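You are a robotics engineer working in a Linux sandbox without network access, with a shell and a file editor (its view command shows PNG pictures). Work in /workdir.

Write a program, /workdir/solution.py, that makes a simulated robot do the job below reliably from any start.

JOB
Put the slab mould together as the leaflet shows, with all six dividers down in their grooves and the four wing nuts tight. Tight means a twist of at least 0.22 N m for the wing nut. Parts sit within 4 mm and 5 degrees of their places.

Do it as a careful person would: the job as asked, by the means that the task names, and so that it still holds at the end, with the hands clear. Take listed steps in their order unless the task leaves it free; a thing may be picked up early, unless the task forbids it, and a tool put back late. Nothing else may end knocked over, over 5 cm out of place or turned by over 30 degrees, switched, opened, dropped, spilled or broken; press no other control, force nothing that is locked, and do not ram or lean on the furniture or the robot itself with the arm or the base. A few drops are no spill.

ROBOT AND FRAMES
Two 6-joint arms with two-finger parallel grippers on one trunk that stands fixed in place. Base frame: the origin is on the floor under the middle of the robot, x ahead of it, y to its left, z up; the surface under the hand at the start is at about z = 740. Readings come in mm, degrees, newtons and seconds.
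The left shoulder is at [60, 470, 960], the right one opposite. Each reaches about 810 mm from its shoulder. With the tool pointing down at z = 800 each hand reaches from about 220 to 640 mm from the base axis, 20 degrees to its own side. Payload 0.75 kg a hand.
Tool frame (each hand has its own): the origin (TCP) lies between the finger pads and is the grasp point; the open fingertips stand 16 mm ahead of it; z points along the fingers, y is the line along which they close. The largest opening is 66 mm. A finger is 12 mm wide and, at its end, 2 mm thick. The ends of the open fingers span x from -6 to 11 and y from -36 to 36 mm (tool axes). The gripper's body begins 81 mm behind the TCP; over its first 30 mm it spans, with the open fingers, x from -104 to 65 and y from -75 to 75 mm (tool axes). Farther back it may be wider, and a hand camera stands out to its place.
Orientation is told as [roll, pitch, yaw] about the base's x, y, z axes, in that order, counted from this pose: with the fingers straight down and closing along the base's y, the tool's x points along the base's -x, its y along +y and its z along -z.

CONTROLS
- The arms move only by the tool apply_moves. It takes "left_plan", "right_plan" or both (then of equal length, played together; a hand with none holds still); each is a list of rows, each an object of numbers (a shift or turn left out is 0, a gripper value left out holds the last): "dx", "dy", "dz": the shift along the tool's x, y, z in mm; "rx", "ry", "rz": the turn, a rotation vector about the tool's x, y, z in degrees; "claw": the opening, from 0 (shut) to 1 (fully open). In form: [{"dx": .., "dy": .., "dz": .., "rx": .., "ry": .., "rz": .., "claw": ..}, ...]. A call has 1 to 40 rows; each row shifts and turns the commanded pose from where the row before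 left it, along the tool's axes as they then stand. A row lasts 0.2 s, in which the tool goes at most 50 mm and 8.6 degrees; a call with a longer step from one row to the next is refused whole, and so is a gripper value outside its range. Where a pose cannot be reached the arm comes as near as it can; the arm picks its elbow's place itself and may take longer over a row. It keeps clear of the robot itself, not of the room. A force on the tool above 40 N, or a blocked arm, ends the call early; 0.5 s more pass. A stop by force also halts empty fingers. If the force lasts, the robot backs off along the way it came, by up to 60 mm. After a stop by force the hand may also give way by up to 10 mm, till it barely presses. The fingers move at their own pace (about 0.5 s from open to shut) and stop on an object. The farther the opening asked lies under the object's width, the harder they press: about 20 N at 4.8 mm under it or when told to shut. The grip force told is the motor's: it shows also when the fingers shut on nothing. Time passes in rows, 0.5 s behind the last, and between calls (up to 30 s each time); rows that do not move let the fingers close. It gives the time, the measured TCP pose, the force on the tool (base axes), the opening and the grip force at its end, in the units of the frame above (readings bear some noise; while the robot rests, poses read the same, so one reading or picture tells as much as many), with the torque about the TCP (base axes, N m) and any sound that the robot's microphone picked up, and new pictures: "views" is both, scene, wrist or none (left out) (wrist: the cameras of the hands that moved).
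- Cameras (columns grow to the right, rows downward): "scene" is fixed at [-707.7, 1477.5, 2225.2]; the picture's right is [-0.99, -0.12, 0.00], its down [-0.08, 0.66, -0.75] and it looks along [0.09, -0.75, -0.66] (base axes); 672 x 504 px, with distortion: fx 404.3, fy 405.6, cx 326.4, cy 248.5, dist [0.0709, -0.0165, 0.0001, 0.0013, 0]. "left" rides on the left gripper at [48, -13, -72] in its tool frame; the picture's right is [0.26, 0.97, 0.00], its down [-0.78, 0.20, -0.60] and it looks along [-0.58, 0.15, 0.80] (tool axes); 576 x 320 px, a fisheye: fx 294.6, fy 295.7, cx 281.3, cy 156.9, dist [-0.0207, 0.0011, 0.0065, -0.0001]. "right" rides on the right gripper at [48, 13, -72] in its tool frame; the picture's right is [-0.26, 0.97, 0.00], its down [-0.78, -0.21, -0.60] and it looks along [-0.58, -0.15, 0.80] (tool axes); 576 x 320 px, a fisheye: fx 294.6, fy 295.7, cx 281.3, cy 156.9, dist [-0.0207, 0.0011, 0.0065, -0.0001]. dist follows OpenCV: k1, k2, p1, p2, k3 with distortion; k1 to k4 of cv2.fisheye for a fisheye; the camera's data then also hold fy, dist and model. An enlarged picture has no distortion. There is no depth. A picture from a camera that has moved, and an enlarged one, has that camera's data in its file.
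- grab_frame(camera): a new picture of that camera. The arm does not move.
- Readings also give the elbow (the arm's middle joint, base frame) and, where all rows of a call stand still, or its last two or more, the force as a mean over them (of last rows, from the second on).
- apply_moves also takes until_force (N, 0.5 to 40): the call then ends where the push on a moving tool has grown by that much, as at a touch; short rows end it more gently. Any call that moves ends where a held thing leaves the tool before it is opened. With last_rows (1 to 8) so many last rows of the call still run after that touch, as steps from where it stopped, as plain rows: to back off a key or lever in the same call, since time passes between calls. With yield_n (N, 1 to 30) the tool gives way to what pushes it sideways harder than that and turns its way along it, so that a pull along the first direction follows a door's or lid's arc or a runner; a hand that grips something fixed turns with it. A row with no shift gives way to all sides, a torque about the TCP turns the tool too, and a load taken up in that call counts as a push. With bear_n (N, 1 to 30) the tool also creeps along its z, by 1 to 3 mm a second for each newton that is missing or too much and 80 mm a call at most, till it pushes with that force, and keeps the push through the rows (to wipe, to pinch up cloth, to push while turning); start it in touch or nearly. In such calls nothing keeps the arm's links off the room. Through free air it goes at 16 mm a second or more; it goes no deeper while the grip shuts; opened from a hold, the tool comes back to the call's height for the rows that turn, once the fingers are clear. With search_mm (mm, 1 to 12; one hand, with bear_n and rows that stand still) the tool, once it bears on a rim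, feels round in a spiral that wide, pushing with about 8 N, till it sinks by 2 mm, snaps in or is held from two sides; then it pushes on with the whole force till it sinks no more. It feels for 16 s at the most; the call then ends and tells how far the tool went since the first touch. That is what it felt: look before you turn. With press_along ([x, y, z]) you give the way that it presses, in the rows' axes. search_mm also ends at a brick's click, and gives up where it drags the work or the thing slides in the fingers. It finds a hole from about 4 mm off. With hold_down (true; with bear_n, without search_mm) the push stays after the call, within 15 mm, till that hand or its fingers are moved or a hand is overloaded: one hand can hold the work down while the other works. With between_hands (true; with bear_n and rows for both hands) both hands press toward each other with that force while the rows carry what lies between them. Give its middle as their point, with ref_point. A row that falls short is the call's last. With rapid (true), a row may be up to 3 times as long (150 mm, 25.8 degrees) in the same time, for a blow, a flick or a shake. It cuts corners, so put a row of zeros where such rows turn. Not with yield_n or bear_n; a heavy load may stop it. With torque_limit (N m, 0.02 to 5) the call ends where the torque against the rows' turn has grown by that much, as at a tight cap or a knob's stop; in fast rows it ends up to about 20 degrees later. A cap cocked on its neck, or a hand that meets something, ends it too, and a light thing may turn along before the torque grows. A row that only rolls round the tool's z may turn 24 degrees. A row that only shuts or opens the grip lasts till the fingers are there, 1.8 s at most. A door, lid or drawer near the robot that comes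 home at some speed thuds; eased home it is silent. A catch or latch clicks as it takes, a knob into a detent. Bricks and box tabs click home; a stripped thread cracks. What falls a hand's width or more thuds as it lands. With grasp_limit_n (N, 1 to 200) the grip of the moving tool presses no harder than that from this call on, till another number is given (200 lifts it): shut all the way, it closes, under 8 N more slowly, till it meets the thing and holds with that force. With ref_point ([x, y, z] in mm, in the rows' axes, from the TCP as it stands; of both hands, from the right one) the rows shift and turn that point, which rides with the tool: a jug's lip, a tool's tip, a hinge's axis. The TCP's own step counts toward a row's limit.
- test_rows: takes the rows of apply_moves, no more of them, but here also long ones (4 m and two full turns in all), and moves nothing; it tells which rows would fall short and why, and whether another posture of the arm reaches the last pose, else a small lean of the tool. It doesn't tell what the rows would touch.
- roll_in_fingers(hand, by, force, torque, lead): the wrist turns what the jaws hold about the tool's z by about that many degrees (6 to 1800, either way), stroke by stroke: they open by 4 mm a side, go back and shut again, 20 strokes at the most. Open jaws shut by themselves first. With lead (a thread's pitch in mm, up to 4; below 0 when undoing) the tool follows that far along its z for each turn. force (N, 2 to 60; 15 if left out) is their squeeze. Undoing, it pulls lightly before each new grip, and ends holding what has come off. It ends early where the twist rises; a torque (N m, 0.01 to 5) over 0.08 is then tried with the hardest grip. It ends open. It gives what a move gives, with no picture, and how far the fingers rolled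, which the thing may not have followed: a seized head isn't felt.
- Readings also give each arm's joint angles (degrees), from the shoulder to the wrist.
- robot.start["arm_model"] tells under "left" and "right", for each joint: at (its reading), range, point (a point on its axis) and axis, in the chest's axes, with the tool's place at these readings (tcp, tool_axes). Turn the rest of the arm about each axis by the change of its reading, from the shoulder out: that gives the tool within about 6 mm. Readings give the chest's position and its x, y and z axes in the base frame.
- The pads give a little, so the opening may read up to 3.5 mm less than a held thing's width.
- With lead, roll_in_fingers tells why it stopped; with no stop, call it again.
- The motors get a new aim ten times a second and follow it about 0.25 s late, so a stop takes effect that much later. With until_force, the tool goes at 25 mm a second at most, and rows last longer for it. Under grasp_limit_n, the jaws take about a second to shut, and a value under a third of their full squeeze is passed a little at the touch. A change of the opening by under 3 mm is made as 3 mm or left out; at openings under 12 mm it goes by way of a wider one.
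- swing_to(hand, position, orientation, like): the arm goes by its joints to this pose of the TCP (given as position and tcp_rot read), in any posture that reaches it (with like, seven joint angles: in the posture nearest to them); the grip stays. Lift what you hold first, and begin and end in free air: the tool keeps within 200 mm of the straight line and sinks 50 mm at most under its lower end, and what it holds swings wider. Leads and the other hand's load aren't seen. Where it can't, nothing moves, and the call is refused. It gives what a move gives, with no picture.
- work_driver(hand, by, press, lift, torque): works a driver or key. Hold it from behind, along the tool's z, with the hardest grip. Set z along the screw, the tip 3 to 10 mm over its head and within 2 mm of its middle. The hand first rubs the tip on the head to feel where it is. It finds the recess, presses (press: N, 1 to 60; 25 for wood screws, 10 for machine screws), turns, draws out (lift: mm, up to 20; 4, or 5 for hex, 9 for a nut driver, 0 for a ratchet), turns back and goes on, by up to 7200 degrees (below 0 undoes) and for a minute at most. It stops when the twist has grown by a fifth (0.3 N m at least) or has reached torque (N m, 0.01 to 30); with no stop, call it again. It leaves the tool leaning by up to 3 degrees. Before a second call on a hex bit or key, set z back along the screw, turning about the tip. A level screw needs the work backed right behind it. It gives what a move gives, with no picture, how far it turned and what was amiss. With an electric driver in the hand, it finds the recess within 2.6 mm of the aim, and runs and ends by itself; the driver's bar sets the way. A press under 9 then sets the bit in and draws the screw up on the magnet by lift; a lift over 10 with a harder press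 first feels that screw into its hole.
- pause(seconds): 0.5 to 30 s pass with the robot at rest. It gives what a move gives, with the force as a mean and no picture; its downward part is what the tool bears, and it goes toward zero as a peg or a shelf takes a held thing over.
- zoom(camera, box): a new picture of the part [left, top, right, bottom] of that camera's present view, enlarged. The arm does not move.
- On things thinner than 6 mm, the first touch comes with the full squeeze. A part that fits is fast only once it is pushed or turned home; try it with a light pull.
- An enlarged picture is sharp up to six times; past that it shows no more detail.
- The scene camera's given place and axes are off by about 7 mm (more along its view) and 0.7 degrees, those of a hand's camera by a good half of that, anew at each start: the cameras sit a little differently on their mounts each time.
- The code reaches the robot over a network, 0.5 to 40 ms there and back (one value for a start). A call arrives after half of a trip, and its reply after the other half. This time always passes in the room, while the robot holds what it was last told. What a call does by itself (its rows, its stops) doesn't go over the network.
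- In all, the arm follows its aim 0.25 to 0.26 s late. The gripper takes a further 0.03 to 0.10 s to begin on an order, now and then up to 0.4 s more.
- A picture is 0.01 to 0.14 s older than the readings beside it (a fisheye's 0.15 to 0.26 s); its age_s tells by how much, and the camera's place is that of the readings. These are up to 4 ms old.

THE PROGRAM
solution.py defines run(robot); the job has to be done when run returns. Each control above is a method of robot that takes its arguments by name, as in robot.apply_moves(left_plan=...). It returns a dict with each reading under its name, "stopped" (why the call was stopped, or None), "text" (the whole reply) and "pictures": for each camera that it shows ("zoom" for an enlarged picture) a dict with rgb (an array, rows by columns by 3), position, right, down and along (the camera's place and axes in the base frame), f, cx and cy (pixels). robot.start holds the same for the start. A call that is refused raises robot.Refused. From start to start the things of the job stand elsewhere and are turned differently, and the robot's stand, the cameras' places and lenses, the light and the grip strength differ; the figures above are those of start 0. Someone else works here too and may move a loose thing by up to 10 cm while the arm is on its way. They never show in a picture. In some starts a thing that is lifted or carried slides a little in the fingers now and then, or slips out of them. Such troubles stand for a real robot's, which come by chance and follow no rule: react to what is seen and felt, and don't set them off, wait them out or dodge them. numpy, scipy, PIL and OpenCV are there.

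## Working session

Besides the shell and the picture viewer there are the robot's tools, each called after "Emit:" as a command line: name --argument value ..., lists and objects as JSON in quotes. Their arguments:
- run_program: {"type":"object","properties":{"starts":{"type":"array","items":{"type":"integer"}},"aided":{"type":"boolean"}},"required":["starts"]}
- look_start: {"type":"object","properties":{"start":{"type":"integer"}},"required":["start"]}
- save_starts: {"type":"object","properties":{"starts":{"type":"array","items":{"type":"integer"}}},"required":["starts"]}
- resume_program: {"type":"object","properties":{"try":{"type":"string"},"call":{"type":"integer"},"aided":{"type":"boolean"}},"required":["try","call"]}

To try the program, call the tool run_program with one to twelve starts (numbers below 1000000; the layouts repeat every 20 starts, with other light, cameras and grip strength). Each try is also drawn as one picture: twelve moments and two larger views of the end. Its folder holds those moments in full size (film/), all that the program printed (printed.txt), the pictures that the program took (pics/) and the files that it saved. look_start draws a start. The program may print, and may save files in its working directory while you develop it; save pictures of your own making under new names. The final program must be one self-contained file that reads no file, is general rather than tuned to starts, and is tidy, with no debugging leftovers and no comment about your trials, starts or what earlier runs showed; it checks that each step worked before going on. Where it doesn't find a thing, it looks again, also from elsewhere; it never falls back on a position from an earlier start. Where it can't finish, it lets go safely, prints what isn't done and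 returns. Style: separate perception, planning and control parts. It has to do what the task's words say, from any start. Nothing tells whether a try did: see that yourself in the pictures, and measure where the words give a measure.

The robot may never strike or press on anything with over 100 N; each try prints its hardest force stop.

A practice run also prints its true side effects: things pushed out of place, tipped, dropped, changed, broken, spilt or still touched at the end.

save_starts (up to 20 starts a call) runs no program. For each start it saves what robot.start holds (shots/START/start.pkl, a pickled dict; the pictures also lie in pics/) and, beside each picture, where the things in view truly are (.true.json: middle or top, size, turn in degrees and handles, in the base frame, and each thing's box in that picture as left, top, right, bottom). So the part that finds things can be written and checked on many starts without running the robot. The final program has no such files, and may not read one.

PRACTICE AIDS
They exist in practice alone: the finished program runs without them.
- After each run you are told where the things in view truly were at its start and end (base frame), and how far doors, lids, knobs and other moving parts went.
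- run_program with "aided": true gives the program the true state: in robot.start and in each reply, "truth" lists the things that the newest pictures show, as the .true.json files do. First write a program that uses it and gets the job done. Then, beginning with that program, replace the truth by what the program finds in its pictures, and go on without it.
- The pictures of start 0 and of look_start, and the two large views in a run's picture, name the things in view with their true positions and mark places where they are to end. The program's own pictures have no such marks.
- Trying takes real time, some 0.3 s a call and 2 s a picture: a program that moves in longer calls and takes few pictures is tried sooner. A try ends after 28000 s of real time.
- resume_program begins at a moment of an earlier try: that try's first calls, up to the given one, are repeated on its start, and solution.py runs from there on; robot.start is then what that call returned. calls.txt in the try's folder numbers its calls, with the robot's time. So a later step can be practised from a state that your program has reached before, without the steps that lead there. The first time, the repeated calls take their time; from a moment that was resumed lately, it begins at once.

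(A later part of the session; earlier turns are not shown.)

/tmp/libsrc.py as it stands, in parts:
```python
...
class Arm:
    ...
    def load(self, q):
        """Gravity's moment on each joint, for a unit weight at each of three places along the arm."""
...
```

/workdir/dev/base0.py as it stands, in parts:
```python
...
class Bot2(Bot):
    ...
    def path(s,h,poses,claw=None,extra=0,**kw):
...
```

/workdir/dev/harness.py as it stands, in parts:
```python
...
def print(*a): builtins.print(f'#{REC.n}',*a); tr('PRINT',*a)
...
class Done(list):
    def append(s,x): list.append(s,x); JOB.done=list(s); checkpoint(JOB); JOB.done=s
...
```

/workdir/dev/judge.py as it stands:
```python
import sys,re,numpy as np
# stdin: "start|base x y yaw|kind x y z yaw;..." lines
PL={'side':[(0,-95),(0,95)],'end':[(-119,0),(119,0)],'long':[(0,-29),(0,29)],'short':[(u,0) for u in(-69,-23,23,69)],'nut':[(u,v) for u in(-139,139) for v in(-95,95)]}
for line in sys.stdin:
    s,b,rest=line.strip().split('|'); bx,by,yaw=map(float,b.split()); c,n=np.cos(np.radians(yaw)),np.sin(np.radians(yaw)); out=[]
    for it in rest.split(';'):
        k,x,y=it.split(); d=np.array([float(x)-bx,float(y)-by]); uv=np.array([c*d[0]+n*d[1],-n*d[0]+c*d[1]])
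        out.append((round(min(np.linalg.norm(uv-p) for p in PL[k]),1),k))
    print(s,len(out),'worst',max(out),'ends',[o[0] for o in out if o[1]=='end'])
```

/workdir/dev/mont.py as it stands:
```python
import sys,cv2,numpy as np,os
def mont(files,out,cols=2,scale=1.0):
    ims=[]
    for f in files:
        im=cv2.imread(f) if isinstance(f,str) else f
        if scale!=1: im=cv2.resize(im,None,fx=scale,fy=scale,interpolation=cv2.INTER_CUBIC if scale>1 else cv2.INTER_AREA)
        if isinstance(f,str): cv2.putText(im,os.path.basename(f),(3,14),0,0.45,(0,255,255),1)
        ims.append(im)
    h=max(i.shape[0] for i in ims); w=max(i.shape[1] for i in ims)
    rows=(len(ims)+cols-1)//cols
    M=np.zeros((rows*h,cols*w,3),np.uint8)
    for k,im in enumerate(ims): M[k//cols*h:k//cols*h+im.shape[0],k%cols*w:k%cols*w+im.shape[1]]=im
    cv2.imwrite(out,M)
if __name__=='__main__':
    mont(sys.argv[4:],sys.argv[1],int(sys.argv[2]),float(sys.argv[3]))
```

Emit:
run_program --starts '[511,512,513,514,516,517,518,519,520,521,524,535]'

```text
start 511: the program ran to its end; ended at 1684 s after 1038 calls; force stops 0; side effects: none; picture: runs/042_start511/film.png
truly, at the start (base frame, mm): slab mould base middle [476.0, 212.0, 780.0], turned -88.0 degrees; mould side middle [460.0, 590.0, 775.0], turned 0.0 degrees; mould end middle [515.0, 494.0, 775.0], turned 0.0 degrees; long divider middle [462.0, 5.0, 775.0], turned 1.0 degrees; mould side middle [460.0, 540.0, 775.0], turned 0.0 degrees; mould end middle [515.0, 450.0, 775.0], turned 0.0 degrees; long divider middle [463.0, -35.0, 775.0], turned 1.0 degrees; short divider middle [463.0, -75.0, 775.0], turned 1.0 degrees; short divider middle [464.0, -115.0, 775.0], turned 1.0 degrees; short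 divider middle [465.0, -155.0, 775.0], turned 1.0 degrees; short divider middle [465.0, -195.0, 775.0], turned 1.0 degrees; wing nut middle [392.0, 496.0, 762.0], turned 0.0 degrees; wing nut middle [392.0, 449.0, 762.0], turned 0.0 degrees; wing nut middle [308.0, 474.0, 758.0], turned 88.0 degrees; wing nut middle [342.0, 415.0, 749.0], turned 148.0 degrees; divider holder middle [464.0, -95.0, 752.0], turned -89.0 degrees
truly, at the end (base frame, mm): slab mould base middle [362.0, 235.0, 780.0], turned -91.0 degrees; mould side middle [267.0, 236.0, 783.0], turned -91.0 degrees; mould end middle [364.0, 354.0, 783.0], turned 179.0 degrees; long divider middle [392.0, 234.0, 783.0], turned 89.0 degrees; mould side middle [457.0, 233.0, 783.0], turned 89.0 degrees; mould end middle [360.0, 115.0, 783.0], turned -1.0 degrees; long divider middle [334.0, 235.0, 783.0], turned 89.0 degrees; short divider middle [361.0, 166.0, 783.0], turned 179.0 degrees; short divider middle [362.0, 212.0, 783.0], turned 179.0 degrees; short divider middle [363.0, 258.0, 783.0], turned 179.0 degrees; short divider middle [364.0, 303.0, 783.0], turned 179.0 degrees; wing nut middle [264.0, 97.0, 820.0], turned 64.0 degrees; wing nut middle [454.0, 94.0, 820.0], turned 88.0 degrees; wing nut middle [459.0, 372.0, 820.0], turned 108.0 degrees; wing nut middle [269.0, 375.0, 820.0], turned -73.0 degrees; wall holder middle [459.0, 518.0, 752.0], turned -90.0 degrees
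The mould is together and its nuts are tight.

start 512: the program ran to its end; ended at 2011 s after 1369 calls; force stops 0; side effects: none; picture: runs/042_start512/film.png
truly, at the start (base frame, mm): slab mould base middle [489.0, 131.0, 780.0], turned -85.0 degrees; mould side middle [467.0, 490.0, 775.0], turned -4.0 degrees; mould end middle [515.0, 390.0, 775.0], turned -4.0 degrees; long divider middle [480.0, -90.0, 775.0], turned 3.0 degrees; mould side middle [463.0, 440.0, 775.0], turned -4.0 degrees; mould end middle [512.0, 346.0, 775.0], turned -4.0 degrees; long divider middle [482.0, -130.0, 775.0], turned 3.0 degrees; short divider middle [484.0, -170.0, 775.0], turned 3.0 degrees; short divider middle [486.0, -210.0, 775.0], turned 3.0 degrees; short divider middle [488.0, -249.0, 775.0], turned 3.0 degrees; short divider middle [490.0, -289.0, 775.0], turned 3.0 degrees; wing nut middle [392.0, 401.0, 762.0], turned -4.0 degrees; wing nut middle [337.0, 397.0, 758.0], turned 176.0 degrees; wing nut middle [312.0, 326.0, 749.0], turned 149.0 degrees; divider holder middle [485.0, -190.0, 752.0], turned -87.0 degrees; wall holder middle [462.0, 420.0, 752.0], turned -94.0 degrees
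truly, at the end (base frame, mm): slab mould base middle [360.0, 100.0, 780.0], turned -93.0 degrees; mould side middle [265.0, 106.0, 783.0], turned -93.0 degrees; mould end middle [369.0, 218.0, 783.0], turned 176.0 degrees; long divider middle [332.0, 101.0, 783.0], turned 86.0 degrees; mould side middle [455.0, 94.0, 783.0], turned 86.0 degrees; mould end middle [354.0, -20.0, 783.0], turned -4.0 degrees; long divider middle [390.0, 98.0, 783.0], turned 86.0 degrees; short divider middle [357.0, 31.0, 783.0], turned 176.0 degrees; short divider middle [360.0, 77.0, 783.0], turned -4.0 degrees; short divider middle [363.0, 122.0, 783.0], turned 176.0 degrees; short divider middle [366.0, 169.0, 783.0], turned 176.0 degrees; wing nut middle [447.0, -45.0, 820.0], turned -11.0 degrees; wing nut middle [273.0, 244.0, 820.0], turned -97.0 degrees; wing nut middle [463.0, 233.0, 820.0], turned 83.0 degrees; wing nut middle [257.0, -33.0, 820.0], turned 58.0 degrees; wall holder middle [460.0, 418.0, 752.0], turned -94.0 degrees
long 0: the base is not where it was
long 1: the base is not where it was
standing the nuts up: the left hand met something on its way down
standing the nuts up: the left hand met something on its way down
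standing the nuts up: the left hand met something on its way down
standing the nuts up: the left hand met something on its way down
standing the nuts up: the left hand met something on its way down
standing the nuts up: the left hand met something on its way down
The mould is together and its nuts are tight.

start 513: the program ran to its end; ended at 1501 s after 991 calls; force stops 0; side effects: none; picture: runs/042_start513/film.png
truly, at the start (base frame, mm): slab mould base middle [506.0, 34.0, 780.0], turned -86.0 degrees; mould side middle [463.0, 418.0, 775.0], turned -7.0 degrees; mould end middle [506.0, 316.0, 775.0], turned -7.0 degrees; long divider middle [439.0, -192.0, 775.0], turned -11.0 degrees; mould side middle [457.0, 368.0, 775.0], turned -7.0 degrees; mould end middle [501.0, 272.0, 775.0], turned -7.0 degrees; long divider middle [431.0, -231.0, 775.0], turned -11.0 degrees; short divider middle [424.0, -271.0, 775.0], turned -11.0 degrees; short divider middle [416.0, -310.0, 775.0], turned -11.0 degrees; short divider middle [409.0, -349.0, 775.0], turned -11.0 degrees; short divider middle [402.0, -389.0, 775.0], turned -11.0 degrees; wing nut middle [384.0, 333.0, 762.0], turned -7.0 degrees; wing nut middle [379.0, 286.0, 762.0], turned -7.0 degrees; wing nut middle [328.0, 340.0, 762.0], turned -7.0 degrees; wing nut middle [280.0, 267.0, 749.0], turned 54.0 degrees; divider holder middle [420.0, -290.0, 752.0], turned -101.0 degrees
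truly, at the end (base frame, mm): slab mould base middle [367.0, 35.0, 780.0], turned -90.0 degrees; mould side middle [462.0, 35.0, 783.0], turned 90.0 degrees; mould end middle [367.0, 153.0, 783.0], turned -180.0 degrees; long divider middle [396.0, 35.0, 783.0], turned -90.0 degrees; mould side middle [272.0, 34.0, 783.0], turned -90.0 degrees; mould end middle [367.0, -85.0, 783.0], turned 0.0 degrees; long divider middle [338.0, 34.0, 783.0], turned -90.0 degrees; short divider middle [367.0, -34.0, 783.0], turned -180.0 degrees; short divider middle [367.0, 12.0, 783.0], turned -180.0 degrees; short divider middle [367.0, 58.0, 783.0], turned 0.0 degrees; short divider middle [367.0, 104.0, 783.0], turned -180.0 degrees; wing nut middle [463.0, -103.0, 820.0], turned -14.0 degrees; wing nut middle [273.0, -104.0, 820.0], turned 4.0 degrees; wing nut middle [461.0, 175.0, 820.0], turned 73.0 degrees; wing nut middle [271.0, 174.0, 820.0], turned -108.0 degrees; wall holder middle [454.0, 351.0, 752.0], turned -97.0 degrees
end -: the base is not where it was
The mould is together and its nuts are tight.

start 514: the program ran to its end; ended at 1568 s after 997 calls; force stops 0; side effects: none; picture: runs/042_start514/film.png
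truly, at the start (base frame, mm): slab mould base middle [476.0, 55.0, 780.0], turned -87.0 degrees; mould side middle [441.0, 452.0, 775.0], turned -4.0 degrees; mould end middle [489.0, 353.0, 775.0], turned -4.0 degrees; long divider middle [455.0, -145.0, 775.0], turned 0.0 degrees; mould side middle [437.0, 402.0, 775.0], turned -4.0 degrees; mould end middle [486.0, 309.0, 775.0], turned -4.0 degrees; long divider middle [455.0, -185.0, 775.0], turned 0.0 degrees; short divider middle [455.0, -225.0, 775.0], turned 0.0 degrees; short divider middle [455.0, -265.0, 775.0], turned 0.0 degrees; short divider middle [455.0, -305.0, 775.0], turned 0.0 degrees; short divider middle [455.0, -345.0, 775.0], turned 0.0 degrees; wing nut middle [366.0, 363.0, 762.0], turned -4.0 degrees; wing nut middle [363.0, 316.0, 762.0], turned -4.0 degrees; wing nut middle [460.0, 256.0, 748.0], turned 9.0 degrees; wing nut middle [314.0, 308.0, 758.0], turned -60.0 degrees; divider holder middle [455.0, -245.0, 752.0], turned -90.0 degrees
truly, at the end (base frame, mm): slab mould base middle [359.0, 56.0, 780.0], turned -92.0 degrees; mould side middle [263.0, 60.0, 783.0], turned -92.0 degrees; mould end middle [364.0, 176.0, 783.0], turned 178.0 degrees; long divider middle [388.0, 56.0, 783.0], turned 88.0 degrees; mould side middle [455.0, 54.0, 783.0], turned 88.0 degrees; mould end middle [355.0, -62.0, 783.0], turned -1.0 degrees; long divider middle [330.0, 58.0, 783.0], turned -92.0 degrees; short divider middle [356.0, -12.0, 783.0], turned 179.0 degrees; short divider middle [359.0, 35.0, 783.0], turned -2.0 degrees; short divider middle [360.0, 80.0, 783.0], turned 179.0 degrees; short divider middle [361.0, 127.0, 783.0], turned 179.0 degrees; wing nut middle [268.0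, 198.0, 820.0], turned 79.0 degrees; wing nut middle [450.0, -85.0, 820.0], turned -8.0 degrees; wing nut middle [458.0, 193.0, 820.0], turned -88.0 degrees; wing nut middle [260.0, -80.0, 820.0], turned -171.0 degrees; wall holder middle [436.0, 383.0, 752.0], turned -94.0 degrees
The mould is together and its nuts are tight.

start 516: the program ran to its end; ended at 1587 s after 1051 calls; force stops 0; side effects: none; picture: runs/042_start516/film.png
truly, at the start (base frame, mm): slab mould base middle [473.0, 64.0, 780.0], turned 88.0 degrees; mould side middle [449.0, 466.0, 775.0], turned 3.0 degrees; mould end middle [509.0, 373.0, 775.0], turned 3.0 degrees; long divider middle [424.0, -153.0, 775.0], turned 7.0 degrees; mould side middle [452.0, 416.0, 775.0], turned 3.0 degrees; mould end middle [512.0, 329.0, 775.0], turned 3.0 degrees; long divider middle [429.0, -193.0, 775.0], turned 7.0 degrees; short divider middle [433.0, -232.0, 775.0], turned 7.0 degrees; short divider middle [438.0, -272.0, 775.0], turned 7.0 degrees; short divider middle [443.0, -312.0, 775.0], turned 7.0 degrees; short divider middle [447.0, -351.0, 775.0], turned 7.0 degrees; wing nut middle [386.0, 368.0, 762.0], turned 3.0 degrees; wing nut middle [358.0, 303.0, 758.0], turned -56.0 degrees; wing nut middle [329.0, 365.0, 762.0], turned 3.0 degrees; wing nut middle [301.0, 319.0, 758.0], turned -92.0 degrees; divider holder middle [436.0, -252.0, 752.0], turned -83.0 degrees
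truly, at the end (base frame, mm): slab mould base middle [376.0, 59.0, 780.0], turned 91.0 degrees; mould side middle [471.0, 61.0, 783.0], turned 91.0 degrees; mould end middle [376.0, 179.0, 783.0], turned -179.0 degrees; long divider middle [406.0, 60.0, 783.0], turned -90.0 degrees; mould side middle [280.0, 58.0, 783.0], turned -89.0 degrees; mould end middle [376.0, -59.0, 783.0], turned 1.0 degrees; long divider middle [348.0, 59.0, 783.0], turned -90.0 degrees; short divider middle [376.0, -10.0, 783.0], turned -179.0 degrees; short divider middle [376.0, 36.0, 783.0], turned 1.0 degrees; short divider middle [376.0, 83.0, 783.0], turned -179.0 degrees; short divider middle [376.0, 128.0, 783.0], turned 1.0 degrees; wing nut middle [279.0, 197.0, 820.0], turned 75.0 degrees; wing nut middle [473.0, -78.0, 820.0], turned 168.0 degrees; wing nut middle [283.0, -81.0, 820.0], turned 10.0 degrees; wing nut middle [469.0, 200.0, 820.0], turned -88.0 degrees; wall holder middle [453.0, 396.0, 752.0], turned -87.0 degrees
The mould is together and its nuts are tight.

start 517: the program ran to its end; ended at 1532 s after 973 calls; force stops 0; side effects: none; picture: runs/042_start517/film.png
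truly, at the start (base frame, mm): slab mould base middle [483.0, 61.0, 780.0], turned -96.0 degrees; mould side middle [451.0, 464.0, 775.0], turned 4.0 degrees; mould end middle [513.0, 372.0, 775.0], turned 4.0 degrees; long divider middle [455.0, -145.0, 775.0], turned 0.0 degrees; mould side middle [455.0, 414.0, 775.0], turned 4.0 degrees; mould end middle [516.0, 328.0, 775.0], turned 4.0 degrees; long divider middle [455.0, -185.0, 775.0], turned 0.0 degrees; short divider middle [455.0, -225.0, 775.0], turned 0.0 degrees; short divider middle [455.0, -265.0, 775.0], turned 0.0 degrees; short divider middle [455.0, -305.0, 775.0], turned 0.0 degrees; short divider middle [455.0, -345.0, 775.0], turned 0.0 degrees; wing nut middle [390.0, 365.0, 762.0], turned 4.0 degrees; wing nut middle [393.0, 319.0, 762.0], turned 4.0 degrees; wing nut middle [333.0, 362.0, 762.0], turned 4.0 degrees; wing nut middle [312.0, 303.0, 758.0], turned 51.0 degrees; divider holder middle [455.0, -245.0, 752.0], turned -90.0 degrees
truly, at the end (base frame, mm): slab mould base middle [375.0, 62.0, 780.0], turned -87.0 degrees; mould side middle [471.0, 67.0, 783.0], turned 92.0 degrees; mould end middle [371.0, 181.0, 783.0], turned -177.0 degrees; long divider middle [347.0, 62.0, 783.0], turned -87.0 degrees; mould side middle [281.0, 59.0, 783.0], turned -87.0 degrees; mould end middle [381.0, -57.0, 783.0], turned 3.0 degrees; long divider middle [405.0, 65.0, 783.0], turned -87.0 degrees; short divider middle [379.0, -5.0, 783.0], turned -177.0 degrees; short divider middle [377.0, 41.0, 783.0], turned 3.0 degrees; short divider middle [374.0, 86.0, 783.0], turned 3.0 degrees; short divider middle [373.0, 132.0, 783.0], turned -177.0 degrees; wing nut middle [274.0, 197.0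, 820.0], turned 78.0 degrees; wing nut middle [476.0, -72.0, 820.0], turned -24.0 degrees; wing nut middle [464.0, 205.0, 820.0], turned 78.0 degrees; wing nut middle [286.0, -81.0, 820.0], turned 7.0 degrees; wall holder middle [456.0, 394.0, 752.0], turned -86.0 degrees
standing the nuts up: the nut #2 is not where it was
wing nut 4: the nut #3 is not where it was
The mould is together and its nuts are tight.

start 518: the program ran to its end; ended at 1655 s after 1089 calls; force stops 0; side effects: none; picture: runs/042_start518/film.png
truly, at the start (base frame, mm): slab mould base middle [552.0, 31.0, 780.0], turned -94.0 degrees; mould side middle [482.0, 407.0, 775.0], turned 10.0 degrees; mould end middle [553.0, 323.0, 775.0], turned 10.0 degrees; long divider middle [519.0, -187.0, 775.0], turned 2.0 degrees; mould side middle [491.0, 358.0, 775.0], turned 10.0 degrees; mould end middle [561.0, 280.0, 775.0], turned 10.0 degrees; long divider middle [521.0, -227.0, 775.0], turned 2.0 degrees; short divider middle [522.0, -267.0, 775.0], turned 2.0 degrees; short divider middle [523.0, -307.0, 775.0], turned 2.0 degrees; short divider middle [525.0, -347.0, 775.0], turned 2.0 degrees; short divider middle [526.0, -387.0, 775.0], turned 2.0 degrees; wing nut middle [432.0, 303.0, 762.0], turned 10.0 degrees; wing nut middle [440.0, 256.0, 762.0], turned 10.0 degrees; wing nut middle [376.0, 292.0, 762.0], turned 10.0 degrees; wing nut middle [365.0, 228.0, 758.0], turned -125.0 degrees; divider holder middle [523.0, -287.0, 752.0], turned -88.0 degrees
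truly, at the end (base frame, mm): slab mould base middle [413.0, 23.0, 780.0], turned -88.0 degrees; mould side middle [509.0, 25.0, 783.0], turned 92.0 degrees; mould end middle [411.0, 142.0, 783.0], turned -179.0 degrees; long divider middle [443.0, 24.0, 783.0], turned 91.0 degrees; mould side middle [317.0, 20.0, 783.0], turned -88.0 degrees; mould end middle [417.0, -96.0, 783.0], turned 1.0 degrees; long divider middle [385.0, 22.0, 783.0], turned -89.0 degrees; short divider middle [415.0, -46.0, 783.0], turned -179.0 degrees; short divider middle [414.0, 0.0, 783.0], turned -179.0 degrees; short divider middle [413.0, 46.0, 783.0], turned 1.0 degrees; short divider middle [412.0, 92.0, 783.0], turned -178.0 degrees; wing nut middle [314.0, 159.0, 820.0], turned 75.0 degrees; wing nut middle [512.0, -114.0, 820.0], turned 174.0 degrees; wing nut middle [504.0, 164.0, 820.0], turned 75.0 degrees; wing nut middle [322.0, -119.0, 820.0], turned 3.0 degrees; wall holder middle [494.0, 338.0, 752.0], turned -80.0 degrees
The mould is together and its nuts are tight.

start 519: the program ran to its end; ended at 1438 s after 914 calls; force stops 0; side effects: none; picture: runs/042_start519/film.png
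truly, at the start (base frame, mm): slab mould base middle [494.0, 18.0, 780.0], turned -97.0 degrees; mould side middle [448.0, 421.0, 775.0], turned 0.0 degrees; mould end middle [502.0, 324.0, 775.0], turned 0.0 degrees; long divider middle [486.0, -204.0, 775.0], turned -2.0 degrees; mould side middle [448.0, 371.0, 775.0], turned 0.0 degrees; mould end middle [502.0, 280.0, 775.0], turned 0.0 degrees; long divider middle [484.0, -244.0, 775.0], turned -2.0 degrees; short divider middle [482.0, -284.0, 775.0], turned -2.0 degrees; short divider middle [480.0, -324.0, 775.0], turned -2.0 degrees; short divider middle [479.0, -364.0, 775.0], turned -2.0 degrees; short divider middle [477.0, -404.0, 775.0], turned -2.0 degrees; wing nut middle [379.0, 327.0, 762.0], turned 0.0 degrees; wing nut middle [379.0, 280.0, 762.0], turned 0.0 degrees; wing nut middle [322.0, 327.0, 762.0], turned 0.0 degrees; wing nut middle [322.0, 280.0, 762.0], turned 0.0 degrees; wall holder middle [447.0, 351.0, 752.0], turned -90.0 degrees
truly, at the end (base frame, mm): slab mould base middle [367.0, 26.0, 780.0], turned -90.0 degrees; mould side middle [462.0, 27.0, 783.0], turned 90.0 degrees; mould end middle [368.0, 145.0, 783.0], turned 180.0 degrees; long divider middle [397.0, 27.0, 783.0], turned -90.0 degrees; mould side middle [272.0, 26.0, 783.0], turned -90.0 degrees; mould end middle [368.0, -93.0, 783.0], turned 0.0 degrees; long divider middle [339.0, 27.0, 783.0], turned 90.0 degrees; short divider middle [368.0, -42.0, 783.0], turned -180.0 degrees; short divider middle [368.0, 4.0, 783.0], turned -180.0 degrees; short divider middle [368.0, 50.0, 783.0], turned 0.0 degrees; short divider middle [368.0, 96.0, 783.0], turned -180.0 degrees; wing nut middle [271.0, 165.0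, 820.0], turned 53.0 degrees; wing nut middle [462.0, -112.0, 820.0], turned -67.0 degrees; wing nut middle [461.0, 166.0, 820.0], turned 74.0 degrees; wing nut middle [272.0, -113.0, 820.0], turned 8.0 degrees; wall holder middle [447.0, 350.0, 752.0], turned -90.0 degrees
The mould is together and its nuts are tight.

start 520: the program ran to its end; ended at 1532 s after 988 calls; force stops 0; side effects: none; picture: runs/042_start520/film.png
truly, at the start (base frame, mm): slab mould base middle [455.0, 31.0, 780.0], turned -86.0 degrees; mould side middle [412.0, 411.0, 775.0], turned 3.0 degrees; mould end middle [472.0, 318.0, 775.0], turned 3.0 degrees; long divider middle [378.0, -191.0, 775.0], turned 5.0 degrees; mould side middle [414.0, 361.0, 775.0], turned 3.0 degrees; mould end middle [474.0, 274.0, 775.0], turned 3.0 degrees; long divider middle [382.0, -231.0, 775.0], turned 5.0 degrees; short divider middle [385.0, -270.0, 775.0], turned 5.0 degrees; short divider middle [389.0, -310.0, 775.0], turned 5.0 degrees; short divider middle [392.0, -350.0, 775.0], turned 5.0 degrees; short divider middle [395.0, -390.0, 775.0], turned 5.0 degrees; wing nut middle [349.0, 314.0, 762.0], turned 3.0 degrees; wing nut middle [351.0, 267.0, 762.0], turned 3.0 degrees; wing nut middle [292.0, 311.0, 762.0], turned 3.0 degrees; wing nut middle [273.0, 242.0, 758.0], turned -9.0 degrees; divider holder middle [387.0, -290.0, 752.0], turned -85.0 degrees
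truly, at the end (base frame, mm): slab mould base middle [364.0, 31.0, 780.0], turned -90.0 degrees; mould side middle [460.0, 32.0, 783.0], turned 90.0 degrees; mould end middle [364.0, 151.0, 783.0], turned -179.0 degrees; long divider middle [394.0, 32.0, 783.0], turned -89.0 degrees; mould side middle [270.0, 30.0, 783.0], turned -90.0 degrees; mould end middle [366.0, -88.0, 783.0], turned 1.0 degrees; long divider middle [336.0, 31.0, 783.0], turned -89.0 degrees; short divider middle [366.0, -37.0, 783.0], turned -179.0 degrees; short divider middle [366.0, 8.0, 783.0], turned -179.0 degrees; short divider middle [365.0, 54.0, 783.0], turned -179.0 degrees; short divider middle [364.0, 100.0, 783.0], turned -179.0 degrees; wing nut middle [268.0, 169.0, 820.0], turned 72.0 degrees; wing nut middle [460.0, -108.0, 820.0], turned -14.0 degrees; wing nut middle [270.0, -109.0, 820.0], turned 5.0 degrees; wing nut middle [458.0, 170.0, 820.0], turned 72.0 degrees; wall holder middle [415.0, 341.0, 752.0], turned -87.0 degrees
end -: the end #0 is not where it was
end +: the end #1 has slipped out of the hand
The mould is together and its nuts are tight.

start 521: the program ran to its end; ended at 1689 s after 1126 calls; force stops 0; side effects: none; picture: runs/042_start521/film.png
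truly, at the start (base frame, mm): slab mould base middle [544.0, 28.0, 780.0], turned 9.0 degrees; mould side middle [556.0, 453.0, 775.0], turned 1.0 degrees; mould end middle [613.0, 359.0, 775.0], turned 1.0 degrees; long divider middle [526.0, -152.0, 775.0], turned 4.0 degrees; mould side middle [557.0, 403.0, 775.0], turned 1.0 degrees; mould end middle [614.0, 315.0, 775.0], turned 1.0 degrees; long divider middle [528.0, -192.0, 775.0], turned 4.0 degrees; short divider middle [531.0, -232.0, 775.0], turned 4.0 degrees; short divider middle [534.0, -272.0, 775.0], turned 4.0 degrees; short divider middle [537.0, -312.0, 775.0], turned 4.0 degrees; short divider middle [540.0, -352.0, 775.0], turned 4.0 degrees; wing nut middle [490.0, 358.0, 762.0], turned 1.0 degrees; wing nut middle [491.0, 311.0, 762.0], turned 1.0 degrees; wing nut middle [422.0, 277.0, 750.0], turned -118.0 degrees; divider holder middle [533.0, -252.0, 752.0], turned -86.0 degrees; pink face cloth middle [760.0, 594.0, 758.0], its own corners [[735.0, 610.0, 743.0], [634.0, 586.0, 745.0], [674.0, 569.0, 763.0], [830.0, 516.0, 743.0]], 36% lying open
truly, at the end (base frame, mm): slab mould base middle [417.0, 43.0, 780.0], turned 92.0 degrees; mould side middle [513.0, 46.0, 783.0], turned 92.0 degrees; mould end middle [416.0, 163.0, 783.0], turned -178.0 degrees; long divider middle [447.0, 44.0, 783.0], turned 91.0 degrees; mould side middle [322.0, 41.0, 783.0], turned -88.0 degrees; mould end middle [421.0, -75.0, 783.0], turned 2.0 degrees; long divider middle [389.0, 42.0, 783.0], turned 91.0 degrees; short divider middle [420.0, -26.0, 783.0], turned -178.0 degrees; short divider middle [418.0, 20.0, 783.0], turned 2.0 degrees; short divider middle [417.0, 66.0, 783.0], turned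 -178.0 degrees; short divider middle [417.0, 112.0, 783.0], turned -178.0 degrees; wing nut middle [318.0, 179.0, 820.0], turned 73.0 degrees; wing nut middle [516.0, -94.0, 820.0], turned -24.0 degrees; wing nut middle [508.0, 184.0, 820.0], turned 44.0 degrees; wing nut middle [326.0, -99.0, 820.0], turned 178.0 degrees; wall holder middle [558.0, 383.0, 752.0], turned -89.0 degrees
The mould is together and its nuts are tight.

start 524: the program ran to its end; ended at 1683 s after 1001 calls; force stops 0; side effects: none; picture: runs/042_start524/film.png
truly, at the start (base frame, mm): slab mould base middle [543.0, 158.0, 780.0], turned -89.0 degrees; mould side middle [518.0, 555.0, 775.0], turned -11.0 degrees; mould end middle [553.0, 450.0, 775.0], turned -11.0 degrees; long divider middle [513.0, -52.0, 775.0], turned -1.0 degrees; mould side middle [508.0, 506.0, 775.0], turned -11.0 degrees; mould end middle [545.0, 407.0, 775.0], turned -11.0 degrees; long divider middle [512.0, -92.0, 775.0], turned -1.0 degrees; short divider middle [511.0, -132.0, 775.0], turned -1.0 degrees; short divider middle [510.0, -172.0, 775.0], turned -1.0 degrees; short divider middle [509.0, -212.0, 775.0], turned -1.0 degrees; short divider middle [508.0, -252.0, 775.0], turned -1.0 degrees; wing nut middle [516.0, 380.0, 751.0], turned 174.0 degrees; wing nut middle [424.0, 430.0, 762.0], turned -11.0 degrees; wing nut middle [416.0, 478.0, 758.0], turned 139.0 degrees; wing nut middle [360.0, 466.0, 758.0], turned -122.0 degrees; divider holder middle [510.0, -152.0, 752.0], turned -91.0 degrees
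truly, at the end (base frame, mm): slab mould base middle [362.0, 217.0, 780.0], turned -92.0 degrees; mould side middle [267.0, 220.0, 783.0], turned -92.0 degrees; mould end middle [367.0, 336.0, 783.0], turned 178.0 degrees; long divider middle [392.0, 215.0, 783.0], turned 88.0 degrees; mould side middle [457.0, 213.0, 783.0], turned 88.0 degrees; mould end middle [359.0, 97.0, 783.0], turned -2.0 degrees; long divider middle [334.0, 217.0, 783.0], turned 88.0 degrees; short divider middle [360.0, 147.0, 783.0], turned -2.0 degrees; short divider middle [362.0, 193.0, 783.0], turned 178.0 degrees; short divider middle [364.0, 239.0, 783.0], turned 178.0 degrees; short divider middle [365.0, 285.0, 783.0], turned 178.0 degrees; wing nut middle [461.0, 353.0, 820.0], turned 112.0 degrees; wing nut middle [272.0, 359.0, 820.0], turned 97.0 degrees; wing nut middle [452.0, 75.0, 820.0], turned -94.0 degrees; wing nut middle [262.0, 81.0, 820.0], turned -118.0 degrees; wall holder middle [504.0, 487.0, 752.0], turned -101.0 degrees
wing nut 1: the nut #0 is not where it was
The mould is together and its nuts are tight.

start 535: the program ran to its end; ended at 1498 s after 990 calls; force stops 0; side effects: none; picture: runs/042_start535/film.png
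truly, at the start (base frame, mm): slab mould base middle [524.0, 61.0, 780.0], turned 91.0 degrees; mould side middle [516.0, 464.0, 775.0], turned -7.0 degrees; mould end middle [559.0, 362.0, 775.0], turned -7.0 degrees; long divider middle [488.0, -148.0, 775.0], turned -6.0 degrees; mould side middle [510.0, 414.0, 775.0], turned -7.0 degrees; mould end middle [554.0, 318.0, 775.0], turned -7.0 degrees; long divider middle [484.0, -188.0, 775.0], turned -6.0 degrees; short divider middle [480.0, -228.0, 775.0], turned -6.0 degrees; short divider middle [476.0, -268.0, 775.0], turned -6.0 degrees; short divider middle [472.0, -307.0, 775.0], turned -6.0 degrees; short divider middle [468.0, -347.0, 775.0], turned -6.0 degrees; wing nut middle [437.0, 379.0, 762.0], turned -7.0 degrees; wing nut middle [431.0, 332.0, 762.0], turned -7.0 degrees; wing nut middle [380.0, 386.0, 762.0], turned -7.0 degrees; wing nut middle [375.0, 339.0, 762.0], turned -7.0 degrees; divider holder middle [478.0, -248.0, 752.0], turned -96.0 degrees
truly, at the end (base frame, mm): slab mould base middle [432.0, 57.0, 780.0], turned 83.0 degrees; mould side middle [338.0, 69.0, 783.0], turned -97.0 degrees; mould end middle [448.0, 176.0, 783.0], turned 173.0 degrees; long divider middle [463.0, 54.0, 783.0], turned 83.0 degrees; mould side middle [527.0, 46.0, 783.0], turned 83.0 degrees; mould end middle [419.0, -61.0, 783.0], turned -7.0 degrees; long divider middle [405.0, 61.0, 783.0], turned 83.0 degrees; short divider middle [425.0, -11.0, 783.0], turned 173.0 degrees; short divider middle [431.0, 35.0, 783.0], turned 173.0 degrees; short divider middle [437.0, 80.0, 783.0], turned 173.0 degrees; short divider middle [442.0, 126.0, 783.0], turned 173.0 degrees; wing nut middle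 [510.0, -92.0, 820.0], turned -62.0 degrees; wing nut middle [355.0, 207.0, 820.0], turned 68.0 degrees; wing nut middle [543.0, 184.0, 820.0], turned 78.0 degrees; wing nut middle [321.0, -69.0, 820.0], turned 2.0 degrees; wall holder middle [507.0, 394.0, 752.0], turned -97.0 degrees
The mould is together and its nuts are tight.
```

```bash
cd /workdir; md5sum solution.py runs/042_start512/solution.py dev/final_042.py; python3 dev/judge.py <<'EOF'
511|362 235 -91|side 267 236;end 364 354;long 392 234;side 457 233;end 360 115;long 334 235;short 361 166;short 362 212;short 363 258;short 364 303;nut 264 97;nut 454 94;nut 459 372;nut 269 375
512|360 100 -93|side 265 106;end 369 218;long 332 101;side 455 94;end 354 -20;long 390 98;short 357 31;short 360 77;short 363 122;short 366 169;nut 447 -45;nut 273 244;nut 463 233;nut 257 -33
513|367 35 -90|side 462 35;end 367 153;long 396 35;side 272 34;end 367 -85;long 338 34;short 367 -34;short 367 12;short 367 58;short 367 104;nut 463 -103;nut 273 -104;nut 461 175;nut 271 174
514|359 56 -92|side 263 60;end 364 176;long 388 56;side 455 54;end 355 -62;long 330 58;short 356 -12;short 359 35;short 360 80;short 361 127;nut 268 198;nut 450 -85;nut 458 193;nut 260 -80
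516|376 59 91|side 471 61;end 376 179;long 406 60;side 280 58;end 376 -59;long 348 59;short 376 -10;short 376 36;short 376 83;short 376 128;nut 279 197;nut 473 -78;nut 283 -81;nut 469 200
517|375 62 -87|side 471 67;end 371 181;long 347 62;side 281 59;end 381 -57;long 405 65;short 379 -5;short 377 41;short 374 86;short 373 132;nut 274 197;nut 476 -72;nut 464 205;nut 286 -81
518|413 23 -88|side 509 25;end 411 142;long 443 24;side 317 20;end 417 -96;long 385 22;short 415 -46;short 414 0;short 413 46;short 412 92;nut 314 159;nut 512 -114;nut 504 164;nut 322 -119
519|367 26 -90|side 462 27;end 368 145;long 397 27;side 272 26;end 368 -93;long 339 27;short 368 -42;short 368 4;short 368 50;short 368 96;nut 271 165;nut 462 -112;nut 461 166;nut 272 -113
520|364 31 -90|side 460 32;end 364 151;long 394 32;side 270 30;end 366 -88;long 336 31;short 366 -37;short 366 8;short 365 54;short 364 100;nut 268 169;nut 460 -108;nut 270 -109;nut 458 170
521|417 43 92|side 513 46;end 416 163;long 447 44;side 322 41;end 421 -75;long 389 42;short 420 -26;short 418 20;short 417 66;short 417 112;nut 318 179;nut 516 -94;nut 508 184;nut 326 -99
524|362 217 -92|side 267 220;end 367 336;long 392 215;side 457 213;end 359 97;long 334 217;short 360 147;short 362 193;short 364 239;short 365 285;nut 461 353;nut 272 359;nut 452 75;nut 262 81
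535|432 57 83|side 338 69;end 448 176;long 463 54;side 527 46;end 419 -61;long 405 61;short 425 -11;short 431 35;short 437 80;short 442 126;nut 510 -92;nut 355 207;nut 543 184;nut 321 -69
EOF
for d in runs/042_start*; do ls $d/pics/*_zoom.png | awk -F/ '{print $NF" "$0}' | sort -n | tail -1 | cut -d' ' -f2; done > /tmp/ends.txt; python3 dev/mont.py /tmp/ends042.png 4 0.75 $(cat /tmp/ends.txt); cat /tmp/ends.txt | tr '\n' ' '
```

```text
1c00369182e56da1ef26c60d48f2389b  solution.py
1c00369182e56da1ef26c60d48f2389b  runs/042_start512/solution.py
1c00369182e56da1ef26c60d48f2389b  dev/final_042.py
511 14 worst (np.float64(1.3), 'short') ends [np.float64(0.1), np.float64(1.0)]
512 14 worst (np.float64(2.9), 'end') ends [np.float64(2.9), np.float64(1.2)]
513 14 worst (np.float64(1.4), 'nut') ends [np.float64(1.0), np.float64(1.0)]
514 14 worst (np.float64(2.1), 'short') ends [np.float64(1.4), np.float64(0.9)]
516 14 worst (np.float64(2.3), 'end') ends [np.float64(2.3), np.float64(2.3)]
517 14 worst (np.float64(2.2), 'side') ends [np.float64(2.2), np.float64(0.3)]
518 14 worst (np.float64(2.2), 'end') ends [np.float64(2.2), np.float64(0.2)]
519 14 worst (np.float64(1.4), 'short') ends [np.float64(1.0), np.float64(1.0)]
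520 14 worst (np.float64(2.2), 'short') ends [np.float64(1.0), np.float64(2.0)]
521 14 worst (np.float64(3.3), 'end') ends [np.float64(3.3), np.float64(0.9)]
524 14 worst (np.float64(1.6), 'short') ends [np.float64(0.9), np.float64(1.6)]
535 14 worst (np.float64(2.3), 'long') ends [np.float64(1.7), np.float64(1.5)]
runs/042_start511/pics/1100_zoom.png runs/042_start512/pics/1436_zoom.png runs/042_start513/pics/1048_zoom.png runs/042_start514/pics/1054_zoom.png runs/042_start516/pics/1114_zoom.png runs/042_start517/pics/1035_zoom.png runs/042_start518/pics/1152_zoom.png runs/042_start519/pics/974_zoom.png runs/042_start520/pics/1050_zoom.png runs/042_start521/pics/1190_zoom.png runs/042_start524/pics/1064_zoom.png runs/042_start535/pics/1051_zoom.png 
```

```bash
cd /workdir; ls runs/042_start512/film; python3 - <<'EOF'
import glob,os,json
fs=sorted(glob.glob('/workdir/runs/042_start512/pics/*_zoom.png'),key=lambda f:int(os.path.basename(f).split('_')[0]))
out=[]
for f in fs:
    j=json.load(open(f[:-3]+'json')); n=int(os.path.basename(f).split('_')[0])
    if 480<n<960 and j['position'][2]<900: out.append((n,[round(x) for x in j['position']]))
print(out)
EOF
```

```text
00_0s.png
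01_56s.png
02_108s.png
03_177s.png
04_286s.png
05_444s.png
06_718s.png
07_888s.png
08_1107s.png
09_1367s.png
10_1687s.png
11_2011s.png
[(623, [281, 394, 888]), (630, [279, 391, 841]), (634, [281, 393, 870]), (638, [361, 414, 853]), (644, [364, 415, 868]), (653, [475, 428, 845]), (683, [368, 492, 889]), (712, [299, 515, 842]), (740, [364, 491, 887]), (768, [393, 485, 892]), (798, [301, 509, 841]), (825, [365, 491, 892]), (830, [367, 482, 851]), (838, [365, 482, 876]), (841, [432, 574, 819]), (847, [433, 572, 832]), (863, [467, 500, 860]), (868, [470, 493, 884]), (871, [319, 349, 829]), (879, [318, 353, 842]), (882, [347, 394, 884]), (886, [344, 389, 839]), (892, [347, 392, 869])]
```

View /tmp/ends042.png

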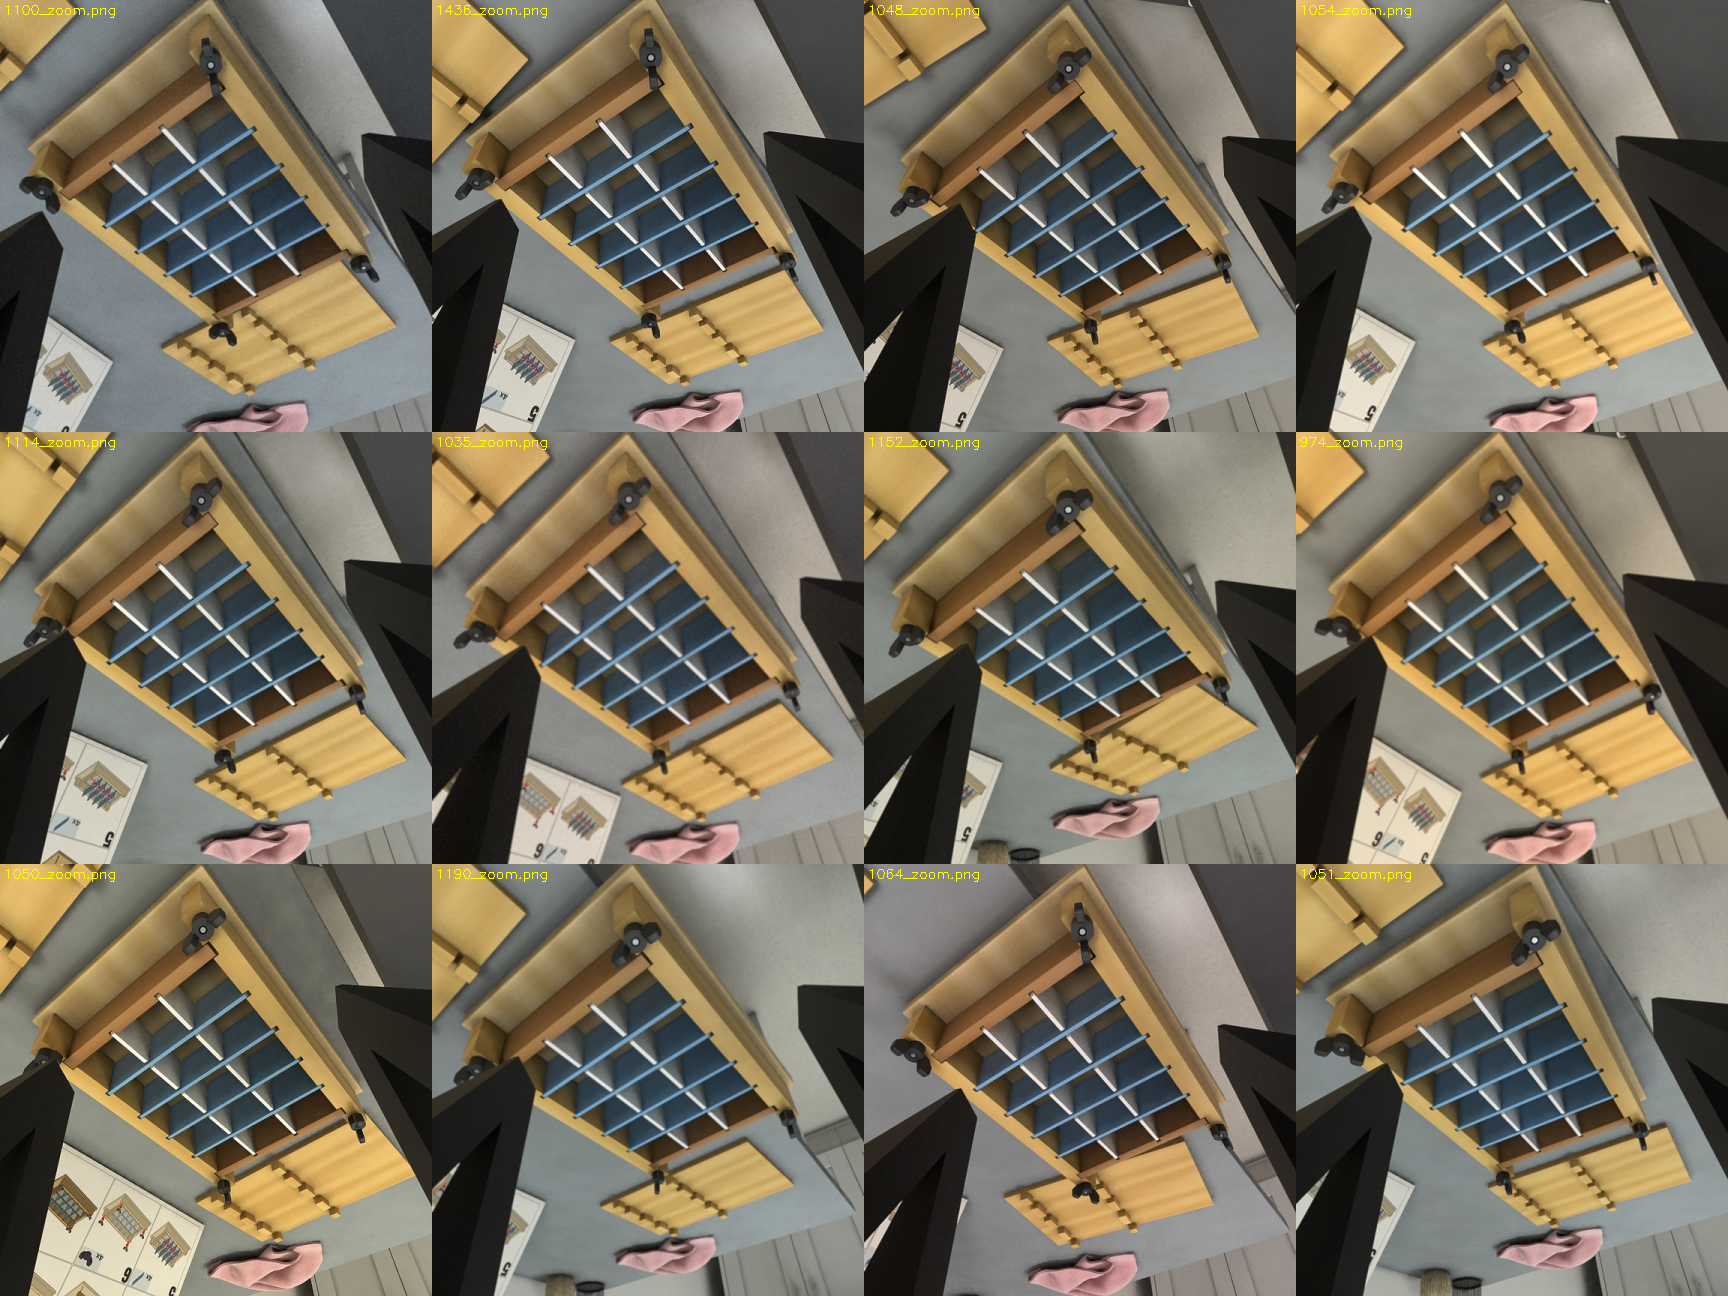

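```bash
cd /workdir/runs/042_start512/pics; python3 /workdir/dev/mont.py /tmp/s512.png 4 0.6 653_zoom.png 683_zoom.png 712_zoom.png 740_zoom.png 768_zoom.png 798_zoom.png 825_zoom.png 838_zoom.png
```

```text
(no output)
```

View /tmp/s512.png

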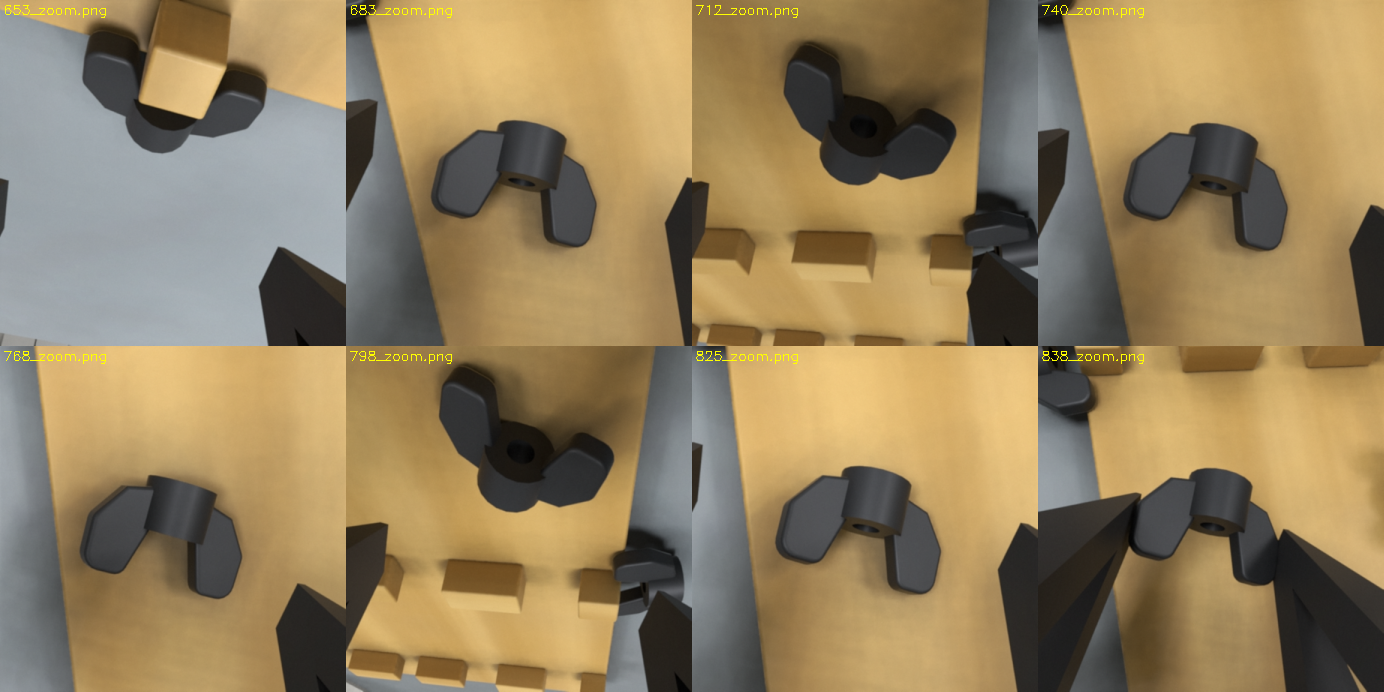

